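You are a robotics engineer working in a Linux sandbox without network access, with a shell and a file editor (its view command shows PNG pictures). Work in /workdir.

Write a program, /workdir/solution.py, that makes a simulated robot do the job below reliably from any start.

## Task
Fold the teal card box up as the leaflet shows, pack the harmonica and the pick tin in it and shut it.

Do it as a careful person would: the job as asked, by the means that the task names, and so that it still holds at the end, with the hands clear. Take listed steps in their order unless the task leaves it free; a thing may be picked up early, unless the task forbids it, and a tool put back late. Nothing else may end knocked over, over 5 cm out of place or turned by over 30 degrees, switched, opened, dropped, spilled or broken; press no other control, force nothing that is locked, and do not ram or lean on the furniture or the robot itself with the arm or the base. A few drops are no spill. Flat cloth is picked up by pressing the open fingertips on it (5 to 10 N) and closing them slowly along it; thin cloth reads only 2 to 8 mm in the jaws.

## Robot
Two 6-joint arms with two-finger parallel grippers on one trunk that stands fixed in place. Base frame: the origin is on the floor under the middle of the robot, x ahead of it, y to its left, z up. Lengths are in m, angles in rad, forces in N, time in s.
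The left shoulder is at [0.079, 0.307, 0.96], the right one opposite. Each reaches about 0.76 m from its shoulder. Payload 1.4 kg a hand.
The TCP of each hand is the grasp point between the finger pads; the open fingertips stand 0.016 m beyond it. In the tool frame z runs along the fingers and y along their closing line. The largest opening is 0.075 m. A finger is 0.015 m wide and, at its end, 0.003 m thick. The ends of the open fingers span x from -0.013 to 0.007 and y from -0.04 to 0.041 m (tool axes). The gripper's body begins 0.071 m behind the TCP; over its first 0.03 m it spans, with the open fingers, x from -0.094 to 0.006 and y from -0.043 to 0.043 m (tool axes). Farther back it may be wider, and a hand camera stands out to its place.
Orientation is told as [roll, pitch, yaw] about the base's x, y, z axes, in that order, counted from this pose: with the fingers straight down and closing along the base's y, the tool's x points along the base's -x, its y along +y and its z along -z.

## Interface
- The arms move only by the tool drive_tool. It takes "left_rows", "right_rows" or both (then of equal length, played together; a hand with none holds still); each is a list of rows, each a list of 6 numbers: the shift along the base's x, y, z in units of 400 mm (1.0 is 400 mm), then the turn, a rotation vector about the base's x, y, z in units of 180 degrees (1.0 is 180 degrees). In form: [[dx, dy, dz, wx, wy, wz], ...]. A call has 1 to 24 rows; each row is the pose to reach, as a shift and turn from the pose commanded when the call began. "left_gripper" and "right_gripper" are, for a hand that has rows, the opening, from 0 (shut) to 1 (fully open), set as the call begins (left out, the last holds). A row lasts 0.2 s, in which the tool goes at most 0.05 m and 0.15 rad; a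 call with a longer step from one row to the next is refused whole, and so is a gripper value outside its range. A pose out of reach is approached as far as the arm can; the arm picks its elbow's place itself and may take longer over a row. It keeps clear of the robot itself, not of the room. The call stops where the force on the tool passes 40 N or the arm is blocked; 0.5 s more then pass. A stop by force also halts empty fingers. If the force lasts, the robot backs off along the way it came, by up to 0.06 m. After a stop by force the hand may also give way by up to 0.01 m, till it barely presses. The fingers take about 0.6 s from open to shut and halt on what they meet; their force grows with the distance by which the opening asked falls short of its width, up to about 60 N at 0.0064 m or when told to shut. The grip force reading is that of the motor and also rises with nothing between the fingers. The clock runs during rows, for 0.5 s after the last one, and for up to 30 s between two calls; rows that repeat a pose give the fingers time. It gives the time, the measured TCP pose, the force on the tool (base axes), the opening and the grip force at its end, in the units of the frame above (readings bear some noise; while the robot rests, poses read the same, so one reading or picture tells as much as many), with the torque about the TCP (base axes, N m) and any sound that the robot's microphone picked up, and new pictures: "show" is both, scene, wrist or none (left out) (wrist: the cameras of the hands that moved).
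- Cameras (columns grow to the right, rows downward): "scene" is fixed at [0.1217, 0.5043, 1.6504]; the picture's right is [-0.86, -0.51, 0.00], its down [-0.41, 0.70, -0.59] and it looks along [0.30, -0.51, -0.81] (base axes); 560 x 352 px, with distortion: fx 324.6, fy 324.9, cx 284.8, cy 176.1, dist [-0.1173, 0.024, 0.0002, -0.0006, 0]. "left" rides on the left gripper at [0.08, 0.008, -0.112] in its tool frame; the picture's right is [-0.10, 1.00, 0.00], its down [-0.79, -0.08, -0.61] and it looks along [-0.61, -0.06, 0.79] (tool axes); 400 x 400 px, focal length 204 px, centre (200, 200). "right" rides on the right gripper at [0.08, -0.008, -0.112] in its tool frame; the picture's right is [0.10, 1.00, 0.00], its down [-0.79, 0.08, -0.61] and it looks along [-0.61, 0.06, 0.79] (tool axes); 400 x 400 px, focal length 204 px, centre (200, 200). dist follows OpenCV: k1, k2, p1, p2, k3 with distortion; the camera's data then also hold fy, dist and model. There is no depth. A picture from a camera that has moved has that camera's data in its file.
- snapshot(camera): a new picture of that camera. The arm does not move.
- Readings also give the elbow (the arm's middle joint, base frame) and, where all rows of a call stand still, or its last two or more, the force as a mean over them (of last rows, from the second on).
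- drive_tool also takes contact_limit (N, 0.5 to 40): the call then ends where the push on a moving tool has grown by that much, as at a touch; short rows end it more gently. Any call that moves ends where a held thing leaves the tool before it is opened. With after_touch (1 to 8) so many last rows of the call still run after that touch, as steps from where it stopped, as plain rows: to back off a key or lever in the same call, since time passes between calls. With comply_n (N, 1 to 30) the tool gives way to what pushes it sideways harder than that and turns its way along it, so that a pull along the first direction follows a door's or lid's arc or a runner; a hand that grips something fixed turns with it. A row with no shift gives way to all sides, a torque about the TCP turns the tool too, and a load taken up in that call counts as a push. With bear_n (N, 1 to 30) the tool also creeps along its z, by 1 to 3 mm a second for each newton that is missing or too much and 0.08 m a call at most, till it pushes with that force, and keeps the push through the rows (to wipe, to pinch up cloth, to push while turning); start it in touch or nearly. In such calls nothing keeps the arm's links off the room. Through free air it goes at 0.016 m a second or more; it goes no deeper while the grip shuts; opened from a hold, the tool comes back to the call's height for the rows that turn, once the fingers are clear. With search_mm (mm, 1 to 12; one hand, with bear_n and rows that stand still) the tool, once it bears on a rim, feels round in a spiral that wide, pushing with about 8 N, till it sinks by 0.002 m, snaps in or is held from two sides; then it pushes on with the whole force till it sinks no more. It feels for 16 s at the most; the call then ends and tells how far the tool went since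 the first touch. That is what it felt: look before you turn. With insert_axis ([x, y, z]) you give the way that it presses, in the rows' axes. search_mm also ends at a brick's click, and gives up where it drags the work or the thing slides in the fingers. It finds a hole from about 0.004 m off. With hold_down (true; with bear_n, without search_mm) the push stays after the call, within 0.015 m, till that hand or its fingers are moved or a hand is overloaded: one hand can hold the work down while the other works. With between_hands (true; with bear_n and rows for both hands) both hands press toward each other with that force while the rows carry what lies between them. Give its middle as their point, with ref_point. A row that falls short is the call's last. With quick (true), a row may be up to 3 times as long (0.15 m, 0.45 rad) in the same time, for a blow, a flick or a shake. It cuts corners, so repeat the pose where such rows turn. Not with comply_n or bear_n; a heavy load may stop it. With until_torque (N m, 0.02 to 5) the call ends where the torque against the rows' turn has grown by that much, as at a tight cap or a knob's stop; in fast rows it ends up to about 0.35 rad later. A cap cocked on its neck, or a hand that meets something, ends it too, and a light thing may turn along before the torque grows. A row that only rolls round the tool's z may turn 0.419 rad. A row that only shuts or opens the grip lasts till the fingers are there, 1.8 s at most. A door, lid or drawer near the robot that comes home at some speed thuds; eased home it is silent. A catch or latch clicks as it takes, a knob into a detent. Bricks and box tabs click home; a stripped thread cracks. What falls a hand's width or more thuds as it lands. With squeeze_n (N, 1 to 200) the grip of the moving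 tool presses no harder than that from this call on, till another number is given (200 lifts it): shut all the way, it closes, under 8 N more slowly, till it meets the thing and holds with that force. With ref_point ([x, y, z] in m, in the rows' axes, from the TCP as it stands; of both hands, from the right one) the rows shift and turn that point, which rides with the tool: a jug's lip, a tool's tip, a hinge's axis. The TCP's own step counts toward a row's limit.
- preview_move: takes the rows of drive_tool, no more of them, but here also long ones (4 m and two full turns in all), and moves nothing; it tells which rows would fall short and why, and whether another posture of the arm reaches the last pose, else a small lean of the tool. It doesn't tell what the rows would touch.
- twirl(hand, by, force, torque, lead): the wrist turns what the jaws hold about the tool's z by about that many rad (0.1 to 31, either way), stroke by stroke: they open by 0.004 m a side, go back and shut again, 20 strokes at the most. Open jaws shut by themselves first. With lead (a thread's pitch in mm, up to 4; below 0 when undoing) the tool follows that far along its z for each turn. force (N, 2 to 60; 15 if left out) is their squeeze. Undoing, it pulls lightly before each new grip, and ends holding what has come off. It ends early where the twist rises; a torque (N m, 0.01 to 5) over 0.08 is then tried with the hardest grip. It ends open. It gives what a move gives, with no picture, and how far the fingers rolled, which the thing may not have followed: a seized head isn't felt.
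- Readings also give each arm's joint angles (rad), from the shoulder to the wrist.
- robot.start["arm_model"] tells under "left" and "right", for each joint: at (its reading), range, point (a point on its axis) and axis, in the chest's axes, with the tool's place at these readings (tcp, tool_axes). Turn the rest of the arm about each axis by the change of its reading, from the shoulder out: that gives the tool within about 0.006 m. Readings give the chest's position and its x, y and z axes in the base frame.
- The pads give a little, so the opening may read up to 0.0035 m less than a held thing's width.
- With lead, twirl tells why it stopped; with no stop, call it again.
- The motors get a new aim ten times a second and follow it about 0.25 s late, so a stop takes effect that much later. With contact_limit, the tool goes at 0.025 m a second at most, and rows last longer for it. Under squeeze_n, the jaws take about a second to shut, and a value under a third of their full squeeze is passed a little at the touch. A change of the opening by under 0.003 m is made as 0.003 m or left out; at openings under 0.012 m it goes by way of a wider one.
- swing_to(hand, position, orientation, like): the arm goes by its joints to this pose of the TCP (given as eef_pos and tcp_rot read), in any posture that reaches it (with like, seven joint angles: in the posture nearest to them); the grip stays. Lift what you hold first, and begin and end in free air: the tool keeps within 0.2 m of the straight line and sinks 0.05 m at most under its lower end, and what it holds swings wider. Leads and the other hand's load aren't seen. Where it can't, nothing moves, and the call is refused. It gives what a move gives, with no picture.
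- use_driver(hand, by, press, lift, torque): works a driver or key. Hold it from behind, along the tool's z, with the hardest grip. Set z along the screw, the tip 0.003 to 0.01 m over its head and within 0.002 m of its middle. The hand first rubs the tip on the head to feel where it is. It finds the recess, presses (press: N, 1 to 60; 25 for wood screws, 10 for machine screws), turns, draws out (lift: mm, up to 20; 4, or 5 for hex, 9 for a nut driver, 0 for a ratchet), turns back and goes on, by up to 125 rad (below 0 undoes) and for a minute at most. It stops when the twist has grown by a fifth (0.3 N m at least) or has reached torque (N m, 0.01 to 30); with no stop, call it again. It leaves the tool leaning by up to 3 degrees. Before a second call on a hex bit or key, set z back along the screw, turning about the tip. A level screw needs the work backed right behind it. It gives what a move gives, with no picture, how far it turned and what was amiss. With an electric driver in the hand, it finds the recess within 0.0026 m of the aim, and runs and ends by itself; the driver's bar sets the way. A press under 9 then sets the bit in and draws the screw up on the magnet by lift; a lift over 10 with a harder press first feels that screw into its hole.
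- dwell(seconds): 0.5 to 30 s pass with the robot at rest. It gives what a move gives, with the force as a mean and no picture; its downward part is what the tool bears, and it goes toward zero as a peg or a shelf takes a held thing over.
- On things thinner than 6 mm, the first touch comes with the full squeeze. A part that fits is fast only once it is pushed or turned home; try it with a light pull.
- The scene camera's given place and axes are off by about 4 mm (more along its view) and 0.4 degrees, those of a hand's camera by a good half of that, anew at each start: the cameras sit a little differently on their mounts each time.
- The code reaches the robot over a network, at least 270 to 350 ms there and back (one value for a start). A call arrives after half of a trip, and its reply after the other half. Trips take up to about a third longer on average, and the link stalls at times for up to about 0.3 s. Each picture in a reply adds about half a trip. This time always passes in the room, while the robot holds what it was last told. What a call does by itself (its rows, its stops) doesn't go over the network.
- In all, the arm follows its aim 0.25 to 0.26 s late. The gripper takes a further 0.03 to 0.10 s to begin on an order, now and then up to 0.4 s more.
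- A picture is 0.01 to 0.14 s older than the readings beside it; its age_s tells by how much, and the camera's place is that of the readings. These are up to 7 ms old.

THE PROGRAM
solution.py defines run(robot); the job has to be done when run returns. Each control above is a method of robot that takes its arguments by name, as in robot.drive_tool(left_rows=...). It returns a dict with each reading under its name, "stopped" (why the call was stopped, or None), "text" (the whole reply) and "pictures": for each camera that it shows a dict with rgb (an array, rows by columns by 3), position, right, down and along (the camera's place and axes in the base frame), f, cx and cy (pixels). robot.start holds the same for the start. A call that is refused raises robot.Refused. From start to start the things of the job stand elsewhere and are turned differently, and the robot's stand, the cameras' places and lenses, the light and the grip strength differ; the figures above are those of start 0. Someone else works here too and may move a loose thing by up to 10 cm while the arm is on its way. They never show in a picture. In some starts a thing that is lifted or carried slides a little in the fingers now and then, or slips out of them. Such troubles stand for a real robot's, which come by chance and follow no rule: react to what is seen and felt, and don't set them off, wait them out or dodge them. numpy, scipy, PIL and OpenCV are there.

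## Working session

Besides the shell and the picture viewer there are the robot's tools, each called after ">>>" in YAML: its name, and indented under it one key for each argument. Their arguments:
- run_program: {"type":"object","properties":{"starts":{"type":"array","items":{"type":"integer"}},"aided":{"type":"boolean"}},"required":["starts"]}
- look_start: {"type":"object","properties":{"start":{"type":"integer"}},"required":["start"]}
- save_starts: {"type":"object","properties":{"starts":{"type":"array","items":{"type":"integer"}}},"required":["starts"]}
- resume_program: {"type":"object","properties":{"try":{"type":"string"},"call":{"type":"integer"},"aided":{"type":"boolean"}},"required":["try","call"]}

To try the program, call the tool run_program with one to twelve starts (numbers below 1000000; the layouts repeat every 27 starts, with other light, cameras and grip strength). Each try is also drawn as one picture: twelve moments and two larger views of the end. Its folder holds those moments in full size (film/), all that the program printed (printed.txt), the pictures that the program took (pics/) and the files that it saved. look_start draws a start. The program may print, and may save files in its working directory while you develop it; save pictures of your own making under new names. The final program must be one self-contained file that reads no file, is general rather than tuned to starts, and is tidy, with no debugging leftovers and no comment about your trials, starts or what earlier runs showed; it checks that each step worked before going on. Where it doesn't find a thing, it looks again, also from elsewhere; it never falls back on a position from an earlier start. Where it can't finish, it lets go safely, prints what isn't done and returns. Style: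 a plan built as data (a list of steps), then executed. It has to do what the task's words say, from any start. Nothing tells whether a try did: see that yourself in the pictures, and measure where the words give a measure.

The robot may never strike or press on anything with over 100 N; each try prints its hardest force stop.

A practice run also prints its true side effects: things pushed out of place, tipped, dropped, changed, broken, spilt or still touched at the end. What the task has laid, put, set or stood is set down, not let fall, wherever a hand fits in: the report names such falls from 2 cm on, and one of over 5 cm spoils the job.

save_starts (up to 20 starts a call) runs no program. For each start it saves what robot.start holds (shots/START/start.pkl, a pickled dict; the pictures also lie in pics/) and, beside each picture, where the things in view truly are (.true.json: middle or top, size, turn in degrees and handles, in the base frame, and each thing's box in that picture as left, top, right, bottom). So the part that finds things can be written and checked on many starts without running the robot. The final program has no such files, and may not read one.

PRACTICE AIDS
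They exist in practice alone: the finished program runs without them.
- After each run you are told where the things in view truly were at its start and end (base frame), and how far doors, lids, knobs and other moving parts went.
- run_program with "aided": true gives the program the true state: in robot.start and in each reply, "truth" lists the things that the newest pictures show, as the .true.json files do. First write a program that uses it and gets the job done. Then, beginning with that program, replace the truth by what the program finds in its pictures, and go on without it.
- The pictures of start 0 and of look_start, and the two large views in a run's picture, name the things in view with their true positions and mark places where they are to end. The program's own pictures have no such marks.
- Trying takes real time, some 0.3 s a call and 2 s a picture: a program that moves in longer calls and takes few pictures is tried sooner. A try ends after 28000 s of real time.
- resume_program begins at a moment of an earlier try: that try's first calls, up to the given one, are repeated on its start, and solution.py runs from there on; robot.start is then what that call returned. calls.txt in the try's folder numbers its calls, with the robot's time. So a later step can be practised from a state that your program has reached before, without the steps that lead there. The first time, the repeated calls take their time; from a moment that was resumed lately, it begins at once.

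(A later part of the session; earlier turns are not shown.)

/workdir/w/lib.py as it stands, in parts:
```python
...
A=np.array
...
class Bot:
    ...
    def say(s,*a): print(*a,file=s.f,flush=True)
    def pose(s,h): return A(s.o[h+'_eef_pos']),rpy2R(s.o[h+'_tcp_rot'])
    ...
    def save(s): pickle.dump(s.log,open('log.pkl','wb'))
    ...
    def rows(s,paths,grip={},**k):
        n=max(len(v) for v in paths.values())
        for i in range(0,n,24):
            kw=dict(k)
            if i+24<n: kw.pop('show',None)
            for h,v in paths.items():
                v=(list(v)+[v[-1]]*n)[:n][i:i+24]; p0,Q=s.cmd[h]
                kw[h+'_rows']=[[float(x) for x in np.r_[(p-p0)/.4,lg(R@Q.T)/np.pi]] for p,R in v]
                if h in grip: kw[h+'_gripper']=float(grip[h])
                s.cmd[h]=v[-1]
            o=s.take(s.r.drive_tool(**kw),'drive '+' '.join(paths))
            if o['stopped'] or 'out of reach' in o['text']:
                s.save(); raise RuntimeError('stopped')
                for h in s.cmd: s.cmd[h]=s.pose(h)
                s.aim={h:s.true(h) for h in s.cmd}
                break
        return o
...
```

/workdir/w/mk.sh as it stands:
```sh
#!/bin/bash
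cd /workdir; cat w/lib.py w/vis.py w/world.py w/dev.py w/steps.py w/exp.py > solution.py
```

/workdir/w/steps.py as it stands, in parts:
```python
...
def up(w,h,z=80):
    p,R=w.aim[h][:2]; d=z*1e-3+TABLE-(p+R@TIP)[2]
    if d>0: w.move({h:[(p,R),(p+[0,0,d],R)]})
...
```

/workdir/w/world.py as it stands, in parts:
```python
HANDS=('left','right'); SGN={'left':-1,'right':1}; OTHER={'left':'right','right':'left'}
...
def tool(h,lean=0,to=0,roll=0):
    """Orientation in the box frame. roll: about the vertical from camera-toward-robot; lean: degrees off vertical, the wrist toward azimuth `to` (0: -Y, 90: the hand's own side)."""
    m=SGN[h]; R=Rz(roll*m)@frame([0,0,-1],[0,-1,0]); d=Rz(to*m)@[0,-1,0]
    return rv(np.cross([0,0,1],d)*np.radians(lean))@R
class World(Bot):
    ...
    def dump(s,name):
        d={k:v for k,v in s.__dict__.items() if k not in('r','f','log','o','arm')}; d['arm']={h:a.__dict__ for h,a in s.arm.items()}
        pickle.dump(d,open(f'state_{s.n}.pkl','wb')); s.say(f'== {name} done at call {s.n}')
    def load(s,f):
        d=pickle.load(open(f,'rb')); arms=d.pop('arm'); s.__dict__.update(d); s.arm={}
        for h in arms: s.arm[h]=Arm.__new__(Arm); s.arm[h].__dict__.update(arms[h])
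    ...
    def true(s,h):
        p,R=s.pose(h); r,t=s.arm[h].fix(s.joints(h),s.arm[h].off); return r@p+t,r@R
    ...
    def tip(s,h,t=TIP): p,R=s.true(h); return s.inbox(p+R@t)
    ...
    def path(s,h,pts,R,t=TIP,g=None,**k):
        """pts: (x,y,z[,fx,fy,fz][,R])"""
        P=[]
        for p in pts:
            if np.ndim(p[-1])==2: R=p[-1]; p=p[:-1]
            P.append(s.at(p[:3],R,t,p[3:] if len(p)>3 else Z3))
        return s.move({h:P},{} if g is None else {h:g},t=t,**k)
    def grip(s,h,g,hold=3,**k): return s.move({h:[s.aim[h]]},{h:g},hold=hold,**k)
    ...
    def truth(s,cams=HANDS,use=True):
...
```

```bash
cd /workdir; cat w/dev.py; cat w/steps.py; cat w/exp.py; cat w/ik.py; cat w/L; cat w/mont.py
```

```text
NEAR=False
from scipy.spatial import ConvexHull
_HC={}
def hand_geo(w):
    k=round(w*1e3)
    if k not in _HC:
        H=hand_hulls(k*1e-3)+CAMERA; P=[]; E=[]
        for h in H:
            c=ConvexHull(h); E.append(c.equations)
            for tri in c.simplices:
                for a,b in ((0,1),(1,2),(0,2)): P.append(np.linspace(h[tri[a]],h[tri[b]],7))
        _HC[k]=(np.unique(np.round(np.concatenate(P),4),axis=0),E)
    return _HC[k]
def hull_dist(P,pose,w):
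    L=(P-pose[0])@pose[1]; D=A([(L@e[:,:3].T+e[:,3]).max(1) for e in hand_geo(w)[1]]); i,j=np.unravel_index(D.argmin(),D.shape); return D[i,j],L[j],j
def clearance(a,wa,b,wb):
    d1,l1,_=hull_dist(hand_geo(wa)[0]@a[1].T+a[0],b,wb); d2,l2,_=hull_dist(hand_geo(wb)[0]@b[1].T+b[0],a,wa); return min(d1,d2),(l1 if d1<d2 else l2)
_move=World.move
def move(s,paths,grip={},**k):
    W={h:(grip[h]*.075 if h in grip else s.o[h+'_width']) for h in HANDS}; n=max(map(len,paths.values())); worst=(1,None); low=(1,None)
    for i in range(n):
        P={h:(paths[h][min(i,len(paths[h])-1)] if h in paths else s.aim[h]) for h in HANDS}
        C={h:s.toread(h,[P[h]],True)[0] for h in HANDS}
        c=clearance(C['left'],W['left'],C['right'],W['right']); worst=min(worst,(c[0],i,np.round(c[1]*1e3)),key=lambda v:v[0])
        for h in paths:
            G=hand_geo(W[h])[0]; G=G[G[:,2]<0]; low=min(low,((G@P[h][1].T+P[h][0])[:,2].min()-TABLE,h,i),key=lambda v:v[0])
    Rf,tf=frames(s.box); E=np.einsum('nij,nj->ni',Rf[OWN],EDGE)+tf[OWN]; k_=np.flatnonzero(E[:,2]>TABLE+.01)
    for h,v in paths.items():
        hits={}
        for i,P in enumerate(v):
            for n in set(OWN[k_]):
                d,l,j=hull_dist(E[k_][OWN[k_]==n],P,W[h])
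                if d<.004 and l[2]<-.008 and d<hits.get(NAMES[n],(1,))[0]: hits[NAMES[n]]=(d,i,np.round(l*1e3).astype(int).tolist())
            c,wr=P[0]+P[1]@[.08,0,-.112],P[0]+P[1]@[-.044,0,-.24]
            if c[0]<.19 or wr[0]<.2: s.say('  !! body',h,i,np.round(c,2),np.round(wr,2))
        if hits: NEAR and s.say('  !! near',h[0],*[f'{n}:{d*1e3:.0f}@{i}{l}'.replace(' ','') for n,(d,i,l) in hits.items()])
    if worst[0]<.028: s.say(f'  !! hands {worst[0]*1e3:.0f}',*worst[1:])
    if low[0]<.004: s.say(f'  !! table {low[0]*1e3:.0f}',*low[1:])
    return _move(s,paths,grip,**k)
World.move=move
def cs(a): return np.cos(np.radians(a)),np.sin(np.radians(a))
def hold(w,o,X,Y,F=15,lean=25,to=80,roll=0):
    Rh=tool(o,lean,to,roll); up(w,o); w.path(o,[(X,Y,80),(X,Y,15),(X,Y,0),(X,Y,0,0,0,-F)],Rh,g=0)
def up(w,h,z=80):
    p,R=w.aim[h][:2]; d=z*1e-3+TABLE-(p+R@TIP)[2]
    if d>0: w.move({h:[(p,R),(p+[0,0,d],R)]})
def lift_side(w,h,N=13,lean=8):
    m=SGN[h]; hold(w,OTHER[h],-m*15,0,17)
    O=lambda out:Ry(m*out)@tool(h)
    R=O(lean); t=A([-.002,-m*.019,.016]); up(w,h)
    def arc(a,r,N,F,R): c,s=cs(a); return m*(86.5+r*c),0,r*s,-m*(N*c+F*s),0,F*c-N*s,R
    def show(): w.say('     tip',np.round(w.tip(h,t),1),'rot',np.round(np.degrees(lg(rv([0,0,-w.box[5]])@w.true(h)[1]@tool(h).T)),1))
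    w.path(h,[(m*148,0,70),(m*146,0,0),(m*146,0,0,0,0,-7)],R,t,g=.5,step=.025)
    w.path(h,[(m*132,0,0,-m*N,0,-7)],R,t,step=.012); show()
    w.path(h,[arc(a,45,N,F,R) for a,F in ((5,3),(15,4.5),(28,5.5))],R,t,step=.025); show()
    for F in (7,8.5,10):
        if w.tip(h,t)[2]>19: break
        w.path(h,[arc(28,45,N,F,R)],R,t); show()
    w.truth([h])
    w.path(h,[arc(25,47,0,0,R),(m*150,0,35)],R,t); w.truth([h])
    R=O(25)
    w.path(h,[(m*148,0,0),(m*146,0,0,0,0,-3),(m*130,0,0,-m*4,0,-2)],R,t,step=.015); show()
    w.path(h,[arc(15,44,4,2.5,R),arc(30,44,2,2.5,O(35)),arc(50,43,0,2.5,O(40))],R,t,step=.02); show(); w.truth([h])
    if w.box[5+IDX[h[0]+'s']]<.5: return
    R=O(40)
    w.path(h,[arc(a,r,0,2.5,R) for a,r in ((70,41),(90,39),(110,38),(128,38))],R,t); w.truth([h])
    w.push(h,arc(128,38,0,0,R)[:3],t,along=(-m,0,-1)); w.grip(h,.5,hold=12); w.truth([h])
    w.path(h,[arc(100,40,0,0,R),arc(70,42,0,0,R),(m*130,0,45)],R,t); w.truth([h])
def overfold(w,h):
    m=SGN[h]; hold(w,OTHER[h],-m*25,0); R=tool(h,35,90,0); up(w,h)
    def arc(a,r,F): c,s=cs(a); return m*(86.5+r*c),0,r*s+2,-m*F*s,0,F*c
    w.path(h,[(m*130,0,80),arc(45,45,0)]+[arc(a,38,2) for a in (70,90,110,130)]+[arc(145,37,5),arc(150,37,9)],R,g=0,step=.025,hold=15); w.truth([h])
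    w.path(h,[arc(a,38,0) for a in (140,110,80,65)]+[(m*115,0,80)],R); w.truth([h])
def earpose(h,e,psi,turn=None,r=36,z=22):
    m=SGN[h]; c,s=cs(psi); turn=psi if turn is None else turn
    lean=np.interp(turn,(20,60),(0,20)) if e<0 else np.interp(turn,(100,150),(24,0))
    return m*(86.5-r*s),e*(53.3+r*c),z,Rz(m*e*turn)@Rx(e*lean)@tool(h,0,0,0 if e>0 else 180)
def ear(w,h,e):
    a=ang(w,h[0]+('fe' if e<0 else 'be')); first=max(a,22) if e<0 else a; end=149 if e<0 else 150; up(w,h)
    w.path(h,[earpose(h,e,a,first,z=75),earpose(h,e,a,first)],None,g=.6)
    w.path(h,[earpose(h,e,first)],None,g=.07,hold=2); w.truth([h])
    w.path(h,[earpose(h,e,v) for v in np.linspace(first,90,4)[1:]],None); w.truth([h])
    w.path(h,[earpose(h,e,v) for v in np.linspace(90,end,4)[1:]],None); w.truth([h])
    w.grip(h,0,12); w.truth([h])
    w.path(h,[earpose(h,e,v) for v in np.linspace(end,92,4)[1:]],None,g=.15); w.path(h,[earpose(h,e,92,z=75)],None,g=.4); w.truth([h])
def tilt_box(w,o,Y=15):
    m=SGN[o]; a=np.degrees(w.box[5+IDX[o[0]+'s']]); O=lambda a:tool(o,90-a,90,0)
    def on(a,r,dz=0): c,s=cs(a); return m*(86.5+r*c),Y,r*s+dz,O(a)
    up(w,o); w.path(o,[on(a,90),on(a,16)],None,g=.4); w.grip(o,0,5)
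    w.path(o,[on(a-10,16,15),on(a-32,16,35)],None,step=.015); w.truth(use=False)
    def back():
        w.path(o,[on(a-20,16,15),on(a-5,16,4)],None,step=.015); w.grip(o,.4,3); w.path(o,[on(a,90)],None)
    return back
def front_up(w,h):
    o=OTHER[h]; m=SGN[h]; R=tool(h,52,90,15); t=A([-.002,-m*.011,.016]); up(w,h); w.path(h,[(m*125,-125,80)],R,t,g=.3)
    back=tilt_box(w,o)
    w.path(h,[(m*120,-125,8),(m*62,-125,8)],R,t); back(); w.truth()
    hold(w,o,0,-20,17); w.truth()
    def arc(a,r,F): c,s=cs(a); return m*62,-56.5-r*c,r*s,0,F*s,F*c
    w.path(h,[arc(a,68,3) for a in (20,40,60,78)],R,t,step=.02,hold=10); w.truth()
    w.path(h,[arc(60,68,0),arc(35,75,0)],R,t); w.truth()
def ang(w,n): return np.degrees(w.box[5+IDX[n]])
def both_sides(w,Y=-8,lean=-8):
    def on(h,r):
        a=ang(w,h[0]+'s'); c,s=cs(a); return w.at((SGN[h]*(86.5+r*c),Y,r*s),Ry(SGN[h]*(90-a))@Rx(lean)@tool(h))
    for h in HANDS: up(w,h)
    w.move({h:[on(h,85),on(h,14)] for h in HANDS},{h:.4 for h in HANDS})
    w.move({h:[w.aim[h]] for h in HANDS},{h:0 for h in HANDS},hold=4)
    G=dict(w.aim)
    def pitched(h,a,Yc,dz):
        c=w.B(0,Yc,0); r=rv(rv([0,0,w.box[5]])[:,0]*np.radians(a)); return r@(G[h][0]-c)+c+[0,0,dz*1e-3],r@G[h][1]
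    def release():
        w.move({h:[w.aim[h]] for h in HANDS},{h:.4 for h in HANDS},hold=3); w.move({h:[on(h,85)] for h in HANDS})
    return pitched,release
def pitch_front(w):
    pitched,release=both_sides(w)
    w.move({h:[pitched(h,a,-56.5,5) for a in (5,15,25,35,45,52)] for h in HANDS},hold=3); w.truth(use=False)
    w.move({h:[pitched(h,a,-56.5,dz) for a,dz in ((35,5),(15,5),(0,4),(0,0))] for h in HANDS}); release(); w.truth()
def roll_front(w,h='right'):
    o=OTHER[h]; m=SGN[h]; X=m*12; R=tool(h,42,88,90); t=TIP
    up(w,h); w.path(h,[(m*60,-150,90)],R,t,g=0); hold(w,o,-m*15,18,18,24,100,58)
    def arc(a,r,F,dz=0): c,s=cs(a); return X,-56.5-r*c,r*s+dz,0,F*s,F*c
    w.path(h,[(X,-168,70),(X,-166,16)],R,t)
    w.path(h,[arc(a,r,F) for a,r,F in ((14,98,2),(30,92,3),(50,86,2),(70,88,1),(80,90,1))],R,t,step=.025); w.truth()
    g=.72; t=A([-.002,-m*g*.0375,.016]); w.path(h,[arc(78,92,0)],R,t,g=g); w.truth()
def roll_over(w,h='right'):
    o=OTHER[h]; m=SGN[h]; X=m*12; R=Rx(24)@tool(h,30,90,90); g=.72; t=A([-.002,-m*g*.0375,.016])
    def show(): w.say('     tip',np.round(w.tip(h,t))); w.truth([h])
    w.path(h,[(X,-85,78)],R,t); show()
    for seq in (((-60,80),(-42,82)),((-28,81),),((-20,73),),((-15,62),),((-14,50),)):
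        w.path(h,[(X,*v) for v in seq],R,t,step=.01,hold=3); show()
    up(w,o,70); w.path(o,[(-m*130,30,110)],tool(o,30,90,0)); w.truth()
    w.dump('half')
    for seq in (((-17,40),),((-22,30),),((-30,20),)):
        w.path(h,[(X,*v) for v in seq],R,t,step=.01,hold=3); show()
def run(robot):
    w=World(robot); w.load('/workdir/runs/034_start3/state_173.pkl')
    roll_over(w); w.dump('roll')
    w.save()
import sys; sys.path.insert(0,'/workdir'); 
exec(''.join(open(f'/workdir/w/{n}.py').read() for n in ('lib','vis','world','dev','steps')))
st=pickle.load(open('/workdir/shots/3/start.pkl','rb'))
ARM={h:Arm(st['arm_model'][h],A(st['chest position'])) for h in HANDS}
def chk(h,P,R,bx=.39,t=TIP,yaw=-90):
    Rb=Rz(yaw); R=Rb@R; p=A([bx,0,TABLE])+Rb@A(P)*1e-3-R@t; q,e=ARM[h].solve(p,R); r=ARM[h].rng
    return f"e={e*1e3:.1f} q={np.round(q,2)} margin={np.minimum(q-r[:,0],r[:,1]-q).min():.2f} cam={np.round(p+R@[.08,0,-.112],2)} wrist={np.round(p+R@[-.044,0,-.24],2)}"
#!/bin/bash
d=$(ls -d /workdir/runs/* | sort | tail -1); [ -n "$1" ] && d=$(ls -d /workdir/runs/$1*|head -1); echo $d; grep -v ' snap ' $d/log.txt | cut -c1-200 | tail -n ${2:-200}; grep -A20 Traceback $d/printed.txt | tail -8
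import cv2,glob,sys,numpy as np,os
# mont.py run cols scale pattern...
run=glob.glob(f'/workdir/runs/{int(sys.argv[1]):03d}_*')[0]; cols=int(sys.argv[2]); sc=float(sys.argv[3])
fs=[f for p in sys.argv[4:] for f in sorted(glob.glob(f'{run}/pics/{p}.png'))]
ims=[]
for f in fs:
    im=cv2.imread(f)
    if 'scene' not in f: im=im[::-1,::-1]
    im=cv2.resize(im,None,fx=sc,fy=sc,interpolation=cv2.INTER_CUBIC if sc>1 else cv2.INTER_AREA)
    cv2.putText(im,os.path.basename(f)[:-4],(3,14),0,.5,(0,255,255),1); ims.append(im)
H=max(i.shape[0] for i in ims); W=max(i.shape[1] for i in ims)
ims=[cv2.copyMakeBorder(i,0,H-i.shape[0],0,W-i.shape[1],0) for i in ims]
while len(ims)%cols: ims.append(ims[0]*0)
cv2.imwrite('/workdir/w/m.png',np.vstack([np.hstack(ims[i:i+cols]) for i in range(0,len(ims),cols)]))
```

```bash
cd /workdir; ls runs | tail -5; ls runs/036_start3 runs/036_start3/pics | head -60; w/L 036; ls pics start0 start0/pics; cat shots/3/pics/000_scene.true.json | head -120
```

```text
032_start3
033_start3
034_start3
035_start3
036_start3
runs/036_start3:
calls.txt
film
film.png
log.pkl
log.txt
pics
printed.txt
solution.py
state_189.pkl
state_195.pkl

runs/036_start3/pics:
218_right.json
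218_right.png
220_right.json
220_right.png
222_right.json
222_right.png
224_right.json
224_right.png
226_right.json
226_right.png
228_right.json
228_right.png
230_right.json
230_right.png
234_left.json
234_left.png
235_right.json
235_right.png
237_right.json
237_right.png
239_right.json
239_right.png
241_right.json
241_right.png
/workdir/runs/036_start3
#174 r 12,-113,68 e -0,-3,1 F -2,1,0 w53.6 
     tip [ 12. -88.  78.]
   T iw=3 lbe=85 wt=4 ls=82 fw=68 lfe=85 rfe=86 rbe=84 rs=86 ([0.418, -0.02, 0.751], -87.0, 0)
#176 r 12,-77,67 e 0,-10,-3 F 1,-4,1 w53.5 
     tip [ 12. -52.  78.]
   T iw=6 wt=8 lbe=85 fw=91 ls=81 rfe=90 lfe=91 rbe=84 rs=86 ([0.418, -0.02, 0.751], -87.0, 0)
#178 r 13,-70,66 e 1,-16,-4 F 2,-5,3 w53.4 
     tip [ 13. -44.  76.]
   T iw=11 wt=16 lbe=85 fw=91 ls=81 rfe=105 lfe=97 rbe=84 rs=85 ([0.418, -0.02, 0.751], -87.0, 0)
  !! hands 24 0 [-15. -46.  40.]
#180 r 13,-60,59 e 1,-15,-2 F 2,-5,3 w53.4 
     tip [ 12. -35.  69.]
   T wt=38 iw=12 lbe=85 fw=92 rfe=112 ls=81 lfe=101 rbe=84 rs=85 ([0.418, -0.02, 0.751], -87.0, 0)
  !! hands 18 0 [-21. -45.  30.]
#182 r 13,-54,51 e 1,-14,0 F 2,-6,4 w53.4 
     tip [ 12. -29.  61.]
   T wt=58 iw=12 fw=92 lbe=85 rfe=114 ls=82 lfe=103 rbe=84 rs=85 ([0.418, -0.02, 0.751], -87.0, 0)
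  !! hands 16 0 [-15. -39.  32.]
#184 r 7,-44,48 e -5,-5,9 F 1,-5,7 w53.6 
     tip [  7. -19.  59.]
   T wt=61 iw=18 fw=92 lbe=85 rfe=111 ls=83 lfe=104 rbe=84 rs=85 ([0.418, -0.02, 0.751], -87.0, 0)
  !! hands 22 1 [-90. -72. -50.]
#186 l -18,18,67 e -3,-0,-3 F 3,5,-2 w0.0 
#187 l -130,29,107 e 0,-1,-2 F 3,9,-1 w0.0 
   T wt=61 iw=14 fw=91 rfe=99 lfe=101 rs=85 ls=83 lbe=85 rbe=84 ([0.425, -0.016, 0.751], -86.0, 0)
== half done at call 189
#190 r 2,-31,45 e -10,10,15 F 1,-2,5 w53.7 
     tip [ 2. -7. 57.]
   T wt=66 iw=16 fw=91 rfe=98 lfe=100 rs=85 ls=85 rbe=84 lbe=85 ([0.437, -0.011, 0.751], -86.0, 0)
#192 r -2,-33,41 e -13,13,21 F 1,-3,5 w53.7 
     tip [-1. -9. 54.]
   T wt=69 iw=18 fw=91 rfe=98 lfe=99 rs=86 ls=86 rbe=84 lbe=85 ([0.447, -0.003, 0.751], -86.0, 0)
#194 r -2,-34,36 e -13,20,26 F 0,-1,5 w53.8 
     tip [ -1. -10.  49.]
   T wt=75 iw=20 fw=91 rfe=98 lfe=99 rs=87 ls=87 rbe=84 lbe=85 ([0.451, 0.0, 0.751], -86.0, 0)
== roll done at call 195
pics:

start0:
pics

start0/pics:
000_left.json
000_left.png
000_right.json
000_right.png
000_scene.json
000_scene.png
{"time_s": 0.0, "things": [{"name": "teal card box", "centre": [0.485, -0.059, 0.751], "size": [0.173, 0.113, 0.003], "yaw": -90.0, "tilt": 0, "foot_top_z": [0.75, 0.753], "box": [285, 192, 330, 245]}, {"name": "harmonica", "centre": [0.492, 0.273, 0.76], "size": [0.1, 0.027, 0.02], "yaw": 141.0, "tilt": 0, "foot_top_z": [0.75, 0.77], "box": [259, 138, 285, 150]}, {"name": "teal card box inside", "top": [0.487, -0.059, 0.753], "size": [0.146, 0.076], "yaw": -90.0}, {"name": "pick tin", "centre": [0.522, -0.254, 0.759], "size": [0.05, 0.05, 0.019], "yaw": -83.0, "tilt": 0, "foot_top_z": [0.75, 0.769], "box": [333, 253, 346, 266]}, {"name": "teal card box right front ear", "centre": [0.402, -0.168, 0.751], "handles":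 [[0.379, -0.164, 0.751]], "moves": "turns", "axis": [0.01, 1.0, 0.0], "pivot": [0.431, -0.169, 0.751], "now": -0.0, "shut_open": [90.0, 0.0], "box": [291, 246, 310, 259]}, {"name": "red plug", "centre": [0.612, -0.483, 0.757], "size": [0.014, 0.014, 0.073], "yaw": 90.0, "tilt": 90, "foot_top_z": [0.75, 0.764], "box": [379, 298, 396, 308]}, {"name": "red plug", "centre": [0.612, -0.441, 0.757], "size": [0.014, 0.014, 0.073], "yaw": 90.0, "tilt": 90, "foot_top_z": [0.75, 0.764], "box": [373, 287, 390, 298]}, {"name": "green plug", "centre": [0.612, -0.524, 0.757], "size": [0.014, 0.014, 0.073], "yaw": 90.0, "tilt": 90, "foot_top_z": [0.75, 0.764], "box": [384, 307, 401, 318]}, {"name": "green plug", "centre": [0.612, -0.566, 0.757], "size": [0.014, 0.014, 0.073], "yaw": 90.0, "tilt": 90, "foot_top_z": [0.75, 0.764], "box": [389, 317, 406, 328]}]}
```

View /workdir/start0/pics/000_scene.png

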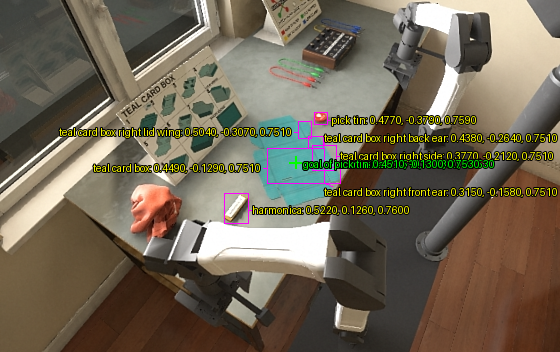

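```bash
cd /workdir; cat > w/exp.py <<'E'
def run(robot):
    w=World(robot); w.load('/workdir/runs/036_start3/state_189.pkl')
    h='right'; m=1; g=.72; T=lambda g:A([-.002,-m*g*.0375,.016]); t=T(g)
    def show(t): w.truth([h,'left']); w.say('     tip',np.round(w.tip(h,t)))
    show(t)
    R=tool(h,0,0,90)
    w.path(h,[(6,-24,50)],R,t,hold=3); show(t)
    w.dump('vert')
    for g,Y,z in ((.68,-22,42),(.62,-22,34),(.55,-25,26),(.45,-30,20),(.33,-37,15),(.2,-44,13),(0,-52,13)):
        t=T(g); w.path(h,[(6,Y,z)],R,t,g=g,hold=3); show(t)
    w.dump('pinch')
    w.grip(h,.4); show(T(.4))
    w.save()
E
w/mk.sh
```

```text
(no output)
```

>>> resume_program:
  try: "036_start3"
  call: 189
  aided: true

```text
start 3: the program ran to its end; ended at 339 s after 29 calls; force stops 0; side effects: gift box inner is still touched; picture: runs/037_start3/film.png
truly, at the start (base frame, m): teal card box middle [0.485, -0.059, 0.751], turned -90.0 degrees; harmonica middle [0.492, 0.273, 0.76], turned 141.0 degrees; teal card box inside top [0.487, -0.059, 0.753], turned -90.0 degrees; pick tin middle [0.522, -0.254, 0.759], turned -83.0 degrees; teal card box right front ear middle [0.402, -0.168, 0.751], turned to -0.0 degrees (shut 90.0, open 0.0); red plug middle [0.612, -0.483, 0.757], turned 90.0 degrees; red plug middle [0.612, -0.441, 0.757], turned 90.0 degrees; green plug middle [0.612, -0.524, 0.757], turned 90.0 degrees; green plug middle [0.612, -0.566, 0.757], turned 90.0 degrees
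truly, at the end (base frame, m): teal card box middle [0.434, -0.016, 0.751], turned -86.0 degrees; harmonica middle [0.492, 0.273, 0.76], turned 141.0 degrees; teal card box inside top [0.436, -0.015, 0.753], turned -86.0 degrees; pick tin middle [0.522, -0.254, 0.759], turned -83.0 degrees; teal card box wall top middle [0.379, -0.019, 0.799], turned to 91.6 degrees (shut 90.0, open 0.0); teal card box inner wall middle [0.399, -0.018, 0.783], turned to 43.0 degrees (shut 90.0, open 0.0); teal card box front wall middle [0.376, -0.019, 0.775], turned to 87.6 degrees (shut 90.0, open 0.0); teal card box right front ear middle [0.384, -0.076, 0.775], turned to 89.5 degrees (shut 90.0, open 0.0); teal card box left front ear middle [0.377, 0.038, 0.775], turned to 89.4 degrees (shut 90.0, open 0.0); teal card box right side middle [0.44, -0.102, 0.775], turned to 90.6 degrees (shut 90.0, open 0.0); teal card box left side middle [0.428, 0.071, 0.775], turned to 89.3 degrees (shut 90.0, open 0.0); teal card box right back ear middle [0.494, -0.072, 0.775], turned to 83.7 degrees (shut 90.0, open 0.0); teal card box left back ear middle [0.485, 0.048, 0.775], turned to 85.1 degrees (shut 90.0, open 0.0); teal card box back wall middle [0.514, -0.01, 0.752], turned to 0.0 degrees (shut 90.0, open 0.0); teal card box left lid wing middle [0.585, 0.093, 0.752], turned to 0.3 degrees (shut 90.0, open 0.0); teal card box lid middle [0.589, -0.006, 0.752], turned to -0.0 degrees (shut 90.0, open 0.0)
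truly, parts that move: teal card box right front ear turns from 90 (shut) to 0 (open) degrees: -0 at the start, -0 to 114.1 on the way, 89.5 at the end; teal card box inner wall turns from 90 (shut) to 0 (open) degrees: 5.1 at the start, 3.4 to 58 on the way, 43 at the end; teal card box left back ear turns from 90 (shut) to 0 (open) degrees: 85.3 at the start, 85.1 to 85.3 on the way, 85.1 at the end; teal card box back wall turns from 90 (shut) to 0 (open) degrees: 0.1 at the start, 0 to 0.2 on the way, 0 at the end; teal card box wall top turns from 90 (shut) to 0 (open) degrees: 5.7 at the start, 4 to 98.4 on the way, 91.6 at the end; teal card box left side turns from 90 (shut) to 0 (open) degrees: 81.7 at the start, 81.1 to 90.6 on the way, 89.3 at the end; teal card box left front ear turns from 90 (shut) to 0 (open) degrees: 86.3 at the start, 85.4 to 104.5 on the way, 89.4 at the end; teal card box front wall turns from 90 (shut) to 0 (open) degrees: 73.7 at the start, 67.6 to 92 on the way, 87.6 at the end
```

```bash
cd /workdir; w/L
```

```text
/workdir/runs/037_start3
   T wt=61 iw=14 fw=91 rfe=99 lfe=101 rs=85 ls=83 lbe=85 rbe=84 ([0.425, -0.016, 0.751], -86.0, 0)
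     tip [  7. -19.  62.]
  !! hands 19 0 [-141.  -70.  -88.]
#192 r 5,-43,59 e -1,7,9 F 1,-1,3 w53.7 
   T wt=60 iw=14 fw=90 rfe=95 lfe=97 rs=85 ls=84 lbe=85 rbe=84 ([0.431, -0.016, 0.751], -86.0, 0)
     tip [  4. -22.  60.]
== vert done at call 194
  !! hands 16 0 [-139.  -61.  -84.]
#195 r 6,-45,52 e -0,2,9 F 1,-3,3 w50.6 
   T wt=68 iw=16 fw=91 rfe=98 lfe=98 rs=86 ls=85 rbe=84 lbe=85 ([0.431, -0.016, 0.751], -86.0, 0)
     tip [  6. -19.  52.]
  !! hands 16 0 [-136.  -59.  -82.]
#198 r 5,-43,48 e -1,2,14 F -0,-1,4 w46.6 
   T wt=74 iw=16 fw=91 rfe=98 lfe=98 rs=87 ls=87 rbe=84 lbe=85 ([0.43, -0.016, 0.751], -86.0, 0)
     tip [  5. -19.  49.]
  !! hands 16 0 [-134.  -60.  -85.]
#201 r 5,-41,43 e -1,4,17 F -1,0,5 w41.6 
   T wt=81 iw=17 fw=91 rfe=97 lfe=97 rs=88 ls=88 rbe=84 lbe=85 ([0.429, -0.016, 0.751], -86.0, 0)
     tip [  5. -20.  44.]
  !! hands 21 0 [-134.  -62.  -91.]
#204 r 4,-40,36 e -1,6,16 F -0,-0,5 w33.6 
   T wt=95 iw=16 fw=91 rfe=93 rs=90 ls=90 rbe=84 lbe=85 ([0.429, -0.016, 0.751], -86.0, 0)
     tip [  4. -24.  37.]
  !! hands 27 0 [-134.  -65.  -96.]
#207 r 4,-42,35 e -2,7,20 F -1,1,7 w26.0 
   T wt=98 iw=21 fw=91 rfe=92 rs=91 ls=91 rbe=84 lbe=85 ([0.431, -0.016, 0.751], -86.0, 0)
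     tip [  4. -32.  35.]
#210 r 4,-45,34 e -2,6,21 F -0,0,7 w16.8 
   T wt=98 iw=44 fw=90 rfe=90 rs=91 ls=91 rbe=84 lbe=85 ([0.434, -0.015, 0.751], -86.0, 0)
     tip [  5. -41.  34.]
#213 r 5,-49,34 e -1,3,21 F 2,-3,8 w12.9 
   T wt=98 fw=90 iw=58 rfe=90 rs=91 ls=91 rbe=84 lbe=85 ([0.435, -0.016, 0.751], -86.0, 0)
     tip [  4. -49.  34.]
== pinch done at call 215
  !! hands 22 0 [-131.  -63.  -93.]
#216 r 4,-48,30 e -1,5,17 F 1,-1,5 w30.0 
   T wt=92 iw=43 fw=88 rfe=90 rs=91 ls=89 rbe=84 lbe=85 lfe=89 ([0.434, -0.016, 0.751], -86.0, 0)
     tip [  4. -32.  30.]
```

```bash
cd /workdir; cat > w/exp.py <<'E'
def run(robot):
    w=World(robot); w.load('/workdir/runs/037_start3/state_194.pkl')
    h='right'; m=1; g=.72; T=lambda g:A([-.002,-m*g*.0375,.016]); t=T(g)
    def show(t): w.truth([h]); w.say('     tip',np.round(w.tip(h,T(w.o[h+'_width']/.075))))
    R=tool(h,0,0,90)
    for g,Y,z,F in ((.66,-16,45,7),(.6,-18,30,8),(.5,-22,22,8),(.42,-27,17,7),(.28,-37,12,5),(.14,-46,10,3),(0,-52,10,2)):
        t=T(g); w.path(h,[(4,Y,z,0,0,-F)],R,t,g=g,hold=3); show(t)
    w.dump('pinch')
    w.grip(h,.4); show(T(.4))
    w.path(h,[(4,-38,80)],R,T(.4)); w.truth()
    w.dump('front')
    w.save()
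E
w/mk.sh
```

```text
(no output)
```

>>> resume_program:
  try: "037_start3"
  call: 194
  aided: true

```text
start 3: the program crashed; ended at 331 s after 11 calls; force stops 0; side effects: gift box front is still touched; gift box inner is still touched; picture: runs/038_start3/film.png
truly, at the start (base frame, m): teal card box middle [0.485, -0.059, 0.751], turned -90.0 degrees; harmonica middle [0.492, 0.273, 0.76], turned 141.0 degrees; teal card box inside top [0.487, -0.059, 0.753], turned -90.0 degrees; pick tin middle [0.522, -0.254, 0.759], turned -83.0 degrees; teal card box right front ear middle [0.402, -0.168, 0.751], turned to -0.0 degrees (shut 90.0, open 0.0); red plug middle [0.612, -0.483, 0.757], turned 90.0 degrees; red plug middle [0.612, -0.441, 0.757], turned 90.0 degrees; green plug middle [0.612, -0.524, 0.757], turned 90.0 degrees; green plug middle [0.612, -0.566, 0.757], turned 90.0 degrees
truly, at the end (base frame, m): teal card box middle [0.431, -0.015, 0.752], turned -86.0 degrees; harmonica middle [0.492, 0.273, 0.76], turned 141.0 degrees; teal card box inside top [0.432, -0.015, 0.754], turned -86.0 degrees; pick tin middle [0.522, -0.254, 0.759], turned -83.0 degrees; teal card box inner wall middle [0.381, -0.019, 0.778], turned to 107.5 degrees (shut 90.0, open 0.0); teal card box front wall middle [0.374, -0.019, 0.776], turned to 89.8 degrees (shut 90.0, open 0.0); teal card box wall top middle [0.378, -0.019, 0.801], turned to 70.5 degrees (shut 90.0, open 0.0); teal card box right front ear middle [0.381, -0.076, 0.776], turned to 89.6 degrees (shut 90.0, open 0.0); teal card box left front ear middle [0.374, 0.039, 0.777], turned to 89.9 degrees (shut 90.0, open 0.0); teal card box right side middle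 [0.436, -0.102, 0.776], turned to 90.4 degrees (shut 90.0, open 0.0); teal card box left side middle [0.425, 0.072, 0.776], turned to 88.3 degrees (shut 90.0, open 0.0); teal card box right back ear middle [0.491, -0.072, 0.775], turned to 83.6 degrees (shut 90.0, open 0.0); teal card box left back ear middle [0.482, 0.049, 0.776], turned to 85.0 degrees (shut 90.0, open 0.0); teal card box back wall middle [0.511, -0.01, 0.752], turned to -0.0 degrees (shut 90.0, open 0.0); teal card box left lid wing middle [0.582, 0.093, 0.752], turned to 0.3 degrees (shut 90.0, open 0.0); teal card box lid middle [0.586, -0.005, 0.752], turned to 0.0 degrees (shut 90.0, open 0.0)
truly, parts that move: teal card box right front ear turns from 90 (shut) to 0 (open) degrees: -0 at the start, -0 to 98.9 on the way, 89.6 at the end; teal card box wall top turns from 90 (shut) to 0 (open) degrees: 61 at the start, 60.1 to 98.3 on the way, 70.5 at the end; teal card box inner wall turns from 90 (shut) to 0 (open) degrees: 13.9 at the start, 13.7 to 107.5 on the way, 107.5 at the end; teal card box front wall turns from 90 (shut) to 0 (open) degrees: 91.1 at the start, 88.7 to 91.1 on the way, 89.8 at the end; teal card box left front ear turns from 90 (shut) to 0 (open) degrees: 101 at the start, 89.5 to 101 on the way, 89.9 at the end; teal card box right side turns from 90 (shut) to 0 (open) degrees: 84.8 at the start, 84.7 to 90.4 on the way, 90.4 at the end; teal card box left side turns from 90 (shut) to 0 (open) degrees: 83.2 at the start, 83.2 to 90.3 on the way, 88.3 at the end; teal card box left back ear turns from 90 (shut) to 0 (open) degrees: 85.3 at the start, 85 to 85.3 on the way, 85 at the end
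Traceback (most recent call last):
  File "solution.py", line 551, in run
    t=T(g); w.path(h,[(4,Y,z,0,0,-F)],R,t,g=g,hold=3); show(t)
            ~~~~~~^^^^^^^^^^^^^^^^^^^^^^^^^^^^^^^^^^^
  File "solution.py", line 360, in path
    return s.move({h:P},{} if g is None else {h:g},t=t,**k)
           ~~~~~~^^^^^^^^^^^^^^^^^^^^^^^^^^^^^^^^^^^^^^^^^^
  File "solution.py", line 448, in move
    return _move(s,paths,grip,**k)
  File "solution.py", line 353, in move
    return s.rows({h:s.toread(h,v+[v[-1]]*hold) for h,v in out.items()},grip,**k)
           ~~~~~~^^^^^^^^^^^^^^^^^^^^^^^^^^^^^^^^^^^^^^^^^^^^^^^^^^^^^^^^^^^^^^^^
  File "solution.py", line 83, in rows
    s.save(); raise RuntimeError('stopped')
              ^^^^^^^^^^^^^^^^^^^^^^^^^^^^^
RuntimeError: stopped
```

```bash
cd /workdir; w/L
```

```text
/workdir/runs/038_start3
  !! hands 13 0 [-135.  -60.  -84.]
#195 r 6,-45,41 e -1,5,16 F 1,-3,5 w49.6 
   T wt=85 iw=18 fw=91 rfe=96 lfe=96 rs=89 ls=89 rbe=84 lbe=85 ([0.431, -0.016, 0.751], -86.0, 0)
     tip [  6. -20.  40.]
  !! hands 20 0 [-135.  -60.  -91.]
#197 r 4,-43,23 e -3,8,17 F 1,-1,5 w44.7 
   T wt=98 iw=28 fw=91 rfe=92 lfe=91 rs=90 ls=90 rbe=84 lbe=85 ([0.429, -0.016, 0.751], -86.0, 0)
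     tip [  4. -19.  23.]
#199 r 4,-41,16 e -4,10,17 F -0,-0,4 w37.9 
   T iw=37 wt=98 fw=90 rfe=90 lfe=90 rs=90 ls=90 rbe=84 lbe=85 ([0.427, -0.016, 0.751], -86.0, 0)
     tip [  4. -20.  16.]
#201 r 4,-43,11 e -3,9,14 F 0,1,5 w31.7 
   T iw=49 fw=90 wt=98 rfe=90 lfe=90 rs=90 ls=90 rbe=84 lbe=85 ([0.427, -0.017, 0.751], -86.0, 0)
     tip [  3. -27.  11.]
#203 r 4,-45,10 e -3,9,12 F -0,1,5 w22.7 
   T iw=63 fw=89 wt=96 rfe=90 lfe=90 rs=90 ls=90 rbe=84 lbe=85 ([0.429, -0.017, 0.751], -86.0, 0)
     tip [  4. -36.  10.]
#205 r 3,-50,10 e -2,5,9 F 1,-3,-1 w10.5  stopped in row 4 (right hand): the held thing left the tool; the commanded pose is now the measured one
    return _move(s,paths,grip,**k)
  File "solution.py", line 353, in move
    return s.rows({h:s.toread(h,v+[v[-1]]*hold) for h,v in out.items()},grip,**k)
           ~~~~~~^^^^^^^^^^^^^^^^^^^^^^^^^^^^^^^^^^^^^^^^^^^^^^^^^^^^^^^^^^^^^^^^
  File "solution.py", line 83, in rows
    s.save(); raise RuntimeError('stopped')
              ^^^^^^^^^^^^^^^^^^^^^^^^^^^^^
RuntimeError: stopped
```

```bash
cd /workdir; python3 - <<'E'
import re
s=open('w/lib.py').read()
s=s.replace("""            if o['stopped'] or 'out of reach' in o['text']:
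                s.save(); raise RuntimeError('stopped')
""","""            if 'out of reach' in o['text']: s.save(); raise RuntimeError('stopped')
            if o['stopped']:
""")
open('w/lib.py','w').write(s)
E
cat > w/exp.py <<'E'
def run(robot):
    w=World(robot); w.load('/workdir/runs/037_start3/state_194.pkl'); w.n=205
    for h in HANDS: w.cmd[h]=w.pose(h); w.aim[h]=w.true(h)
    h='right'; m=1; g=.72; T=lambda g:A([-.002,-m*g*.0375,.016]); t=T(g)
    def show(t): w.truth([h]); w.say('     tip',np.round(w.tip(h,T(w.o[h+'_width']/.075))))
    R=tool(h,0,0,90); show(t)
    w.path(h,[(3,-50,8,0,0,-3)],R,T(0),g=0,hold=5); show(t)
    w.path(h,[(3,-50,6,0,0,-8)],R,T(0),g=0,hold=5); show(t)
    w.dump('pinch')
    w.grip(h,.4); show(T(.4))
    w.path(h,[(4,-38,80)],R,T(.4)); w.truth()
    w.dump('front')
    w.save()
E
w/mk.sh
```

```text
(no output)
```

>>> resume_program:
  try: "038_start3"
  call: 205
  aided: true

```text
start 3: the program ran to its end; ended at 342 s after 10 calls; force stops 0; side effects: gift box front is still touched; gift box inner is still touched; picture: runs/039_start3/film.png
truly, at the start (base frame, m): teal card box middle [0.485, -0.059, 0.751], turned -90.0 degrees; harmonica middle [0.492, 0.273, 0.76], turned 141.0 degrees; teal card box inside top [0.487, -0.059, 0.753], turned -90.0 degrees; pick tin middle [0.522, -0.254, 0.759], turned -83.0 degrees; teal card box right front ear middle [0.402, -0.168, 0.751], turned to -0.0 degrees (shut 90.0, open 0.0); red plug middle [0.612, -0.483, 0.757], turned 90.0 degrees; red plug middle [0.612, -0.441, 0.757], turned 90.0 degrees; green plug middle [0.612, -0.524, 0.757], turned 90.0 degrees; green plug middle [0.612, -0.566, 0.757], turned 90.0 degrees
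truly, at the end (base frame, m): teal card box middle [0.413, -0.017, 0.818], turned -86.0 degrees; harmonica middle [0.492, 0.273, 0.76], turned 141.0 degrees; teal card box inside top [0.415, -0.017, 0.819], turned -86.0 degrees; pick tin middle [0.522, -0.254, 0.759], turned -83.0 degrees; teal card box inner wall middle [0.376, -0.02, 0.851], turned to 84.1 degrees (shut 90.0, open 0.0); teal card box front wall middle [0.358, -0.021, 0.846], turned to 87.4 degrees (shut 90.0, open 0.0); teal card box wall top middle [0.363, -0.022, 0.871], turned to 68.2 degrees (shut 90.0, open 0.0); teal card box right front ear middle [0.366, -0.078, 0.844], turned to 89.5 degrees (shut 90.0, open 0.0); teal card box left side middle [0.41, 0.07, 0.843], turned to 88.4 degrees (shut 90.0, open 0.0); teal card box left front ear middle [0.359, 0.037, 0.848], turned to 89.4 degrees (shut 90.0, open 0.0); teal card box left back ear middle [0.467, 0.047, 0.838], turned to 84.9 degrees (shut 90.0, open 0.0); teal card box right side middle [0.421, -0.104, 0.839], turned to 90.3 degrees (shut 90.0, open 0.0); teal card box right back ear middle [0.475, -0.074, 0.834], turned to 83.4 degrees (shut 90.0, open 0.0); teal card box back wall middle [0.493, -0.012, 0.81], turned to -0.4 degrees (shut 90.0, open 0.0); teal card box left lid wing middle [0.564, 0.092, 0.805], turned to 0.3 degrees (shut 90.0, open 0.0); teal card box lid middle [0.568, -0.007, 0.803], turned to 0.2 degrees (shut 90.0, open 0.0)
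truly, parts that move: teal card box right front ear turns from 90 (shut) to 0 (open) degrees: -0 at the start, -0 to 95.6 on the way, 89.5 at the end; teal card box wall top turns from 90 (shut) to 0 (open) degrees: 60.1 at the start, 60.1 to 98.3 on the way, 68.2 at the end; teal card box inner wall turns from 90 (shut) to 0 (open) degrees: 13.7 at the start, 13.7 to 110.6 on the way, 84.1 at the end; teal card box front wall turns from 90 (shut) to 0 (open) degrees: 90.1 at the start, 87.4 to 90.7 on the way, 87.4 at the end; teal card box left front ear turns from 90 (shut) to 0 (open) degrees: 97 at the start, 89.4 to 97 on the way, 89.4 at the end; teal card box right side turns from 90 (shut) to 0 (open) degrees: 84.7 at the start, 84.7 to 90.4 on the way, 90.3 at the end; teal card box left side turns from 90 (shut) to 0 (open) degrees: 83.5 at the start, 83.5 to 90.3 on the way, 88.4 at the end; teal card box left back ear turns from 90 (shut) to 0 (open) degrees: 85.3 at the start, 84.9 to 85.3 on the way, 84.9 at the end
```

```bash
cd /workdir; w/L; python3 w/mont.py 39 3 1.2 '*'
```

```text
/workdir/runs/039_start3
   T iw=108 fw=90 wt=70 rfe=90 lfe=90 rs=90 ls=88 rbe=84 lbe=85 ([0.431, -0.015, 0.752], -86.0, 0)
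     tip [  5. -47.  11.]
#207 r 4,-52,9 e -0,2,9 F 1,-2,3 w8.5 
   T iw=111 fw=90 wt=70 rfe=90 lfe=90 rs=90 ls=88 rbe=84 lbe=85 ([0.432, -0.015, 0.752], -86.0, 0)
     tip [  4. -49.   9.]
#209 r 4,-53,8 e -3,8,25 F 2,-4,10 w8.5 
   T iw=110 fw=90 wt=70 rfe=90 lfe=90 rs=90 ls=88 rbe=84 lbe=85 ([0.432, -0.015, 0.752], -86.0, 0)
     tip [  4. -49.   8.]
== pinch done at call 210
#211 r 5,-54,0 e -3,7,17 F 0,-2,7 w30.4 
   T fw=88 iw=89 wt=70 rfe=90 lfe=89 rs=90 ls=88 rbe=83 lbe=85 ([0.425, -0.016, 0.751], -86.0, 0)
     tip [  4. -32.   0.]
#213 r 6,-54,75 e 1,-0,-5 F -1,1,-3 w30.1 
   T iw=84 fw=87 wt=68 rfe=90 ls=88 lfe=89 lbe=85 rs=90 rbe=83 ([0.413, -0.017, 0.818], -86.0, 5)
== front done at call 215
```

View /workdir/w/m.png

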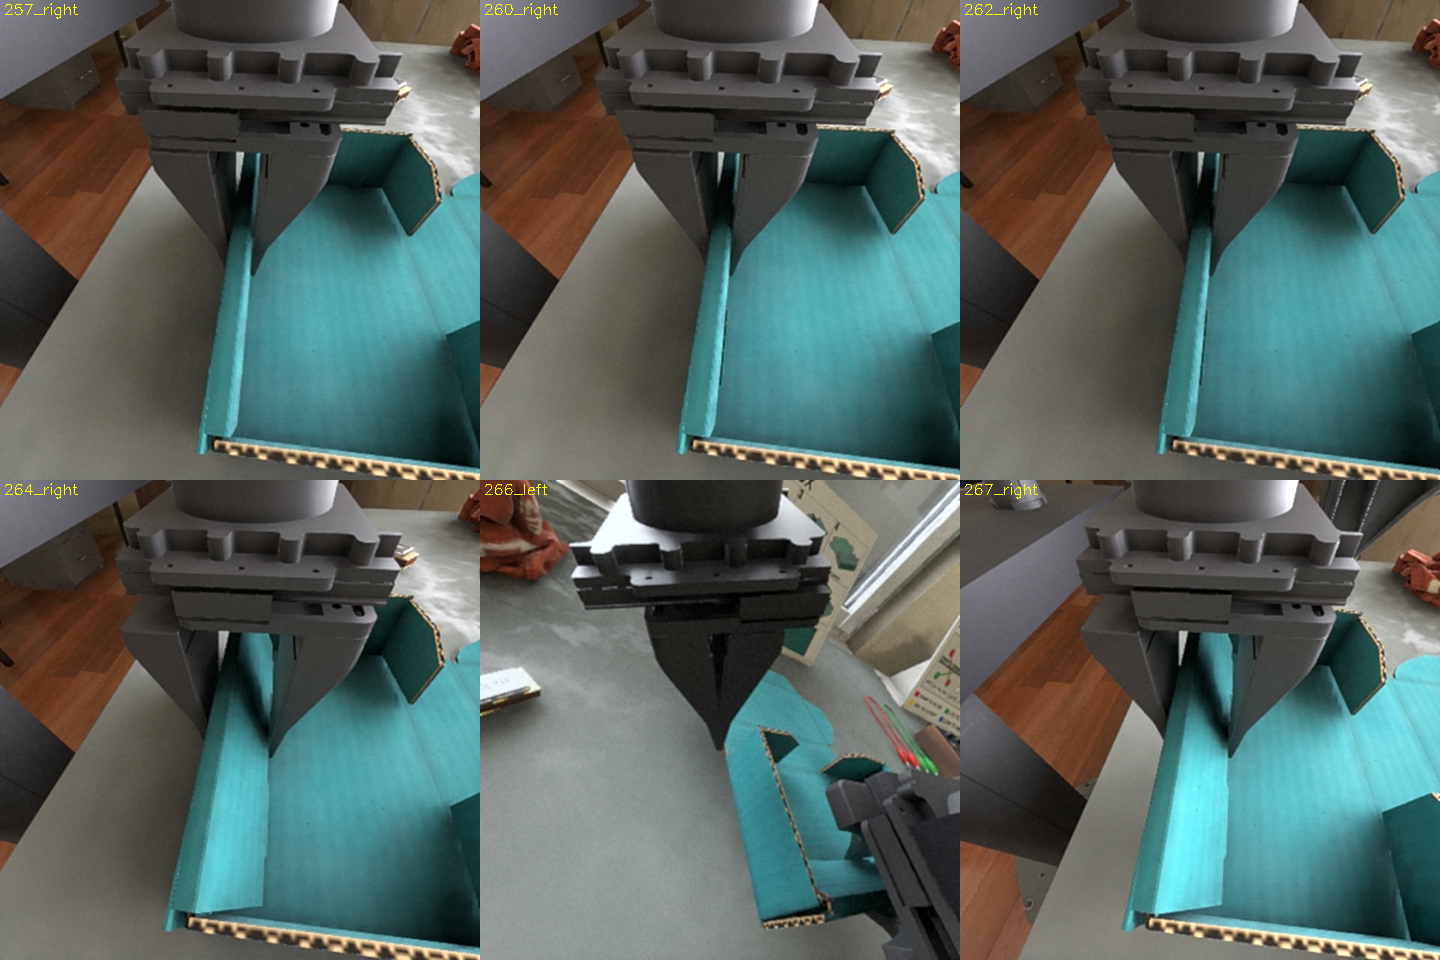

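```bash
cd /workdir; cat > w/exp.py <<'E'
def run(robot):
    w=World(robot); w.load('/workdir/runs/037_start3/state_194.pkl')
    h='right'; o='left'; m=1; g=.72; T=lambda g:A([-.002,-m*g*.0375,.016]); t=T(g)
    def show(t): w.truth([h]); w.say('     tip',np.round(w.tip(h,T(w.o[h+'_width']/.075))))
    R=tool(h,22,90,90); X=12
    Ro=tool(o,35,90,0); w.path(o,[(-130,-30,110)],Ro)
    for g,Y,z,F in ((.66,-16,45,7),(.6,-18,30,8),(.5,-22,22,8),(.42,-27,17,7),(.28,-37,12,5),(.18,-43,12,3)):
        t=T(g); w.path(h,[(X,Y,z,0,0,-F)],R,t,g=g,hold=3); show(t)
    w.dump('pinch')
    w.path(o,[(-75,-53,70),(-62,-53,50)],Ro,g=0); show(t)
    for F in (10,20):
        w.path(o,[(-62,-53,48,0,0,-F)],Ro,hold=2); show(t)
    for g in (.13,0):
        t=T(g); w.path(h,[(X,-53+g*37.5,12)],R,t,g=g,hold=4); show(t)
    w.dump('pinch')
    w.path(o,[(-62,-53,48,0,0,-28)],Ro,hold=2); show(t)
    w.grip(h,.3); show(T(.3))
    w.grip(h,.8);up(w,h,90); show(T(.3)); up(w,o); w.truth()
    w.dump('front')
    w.save()
E
w/mk.sh
```

```text
(no output)
```

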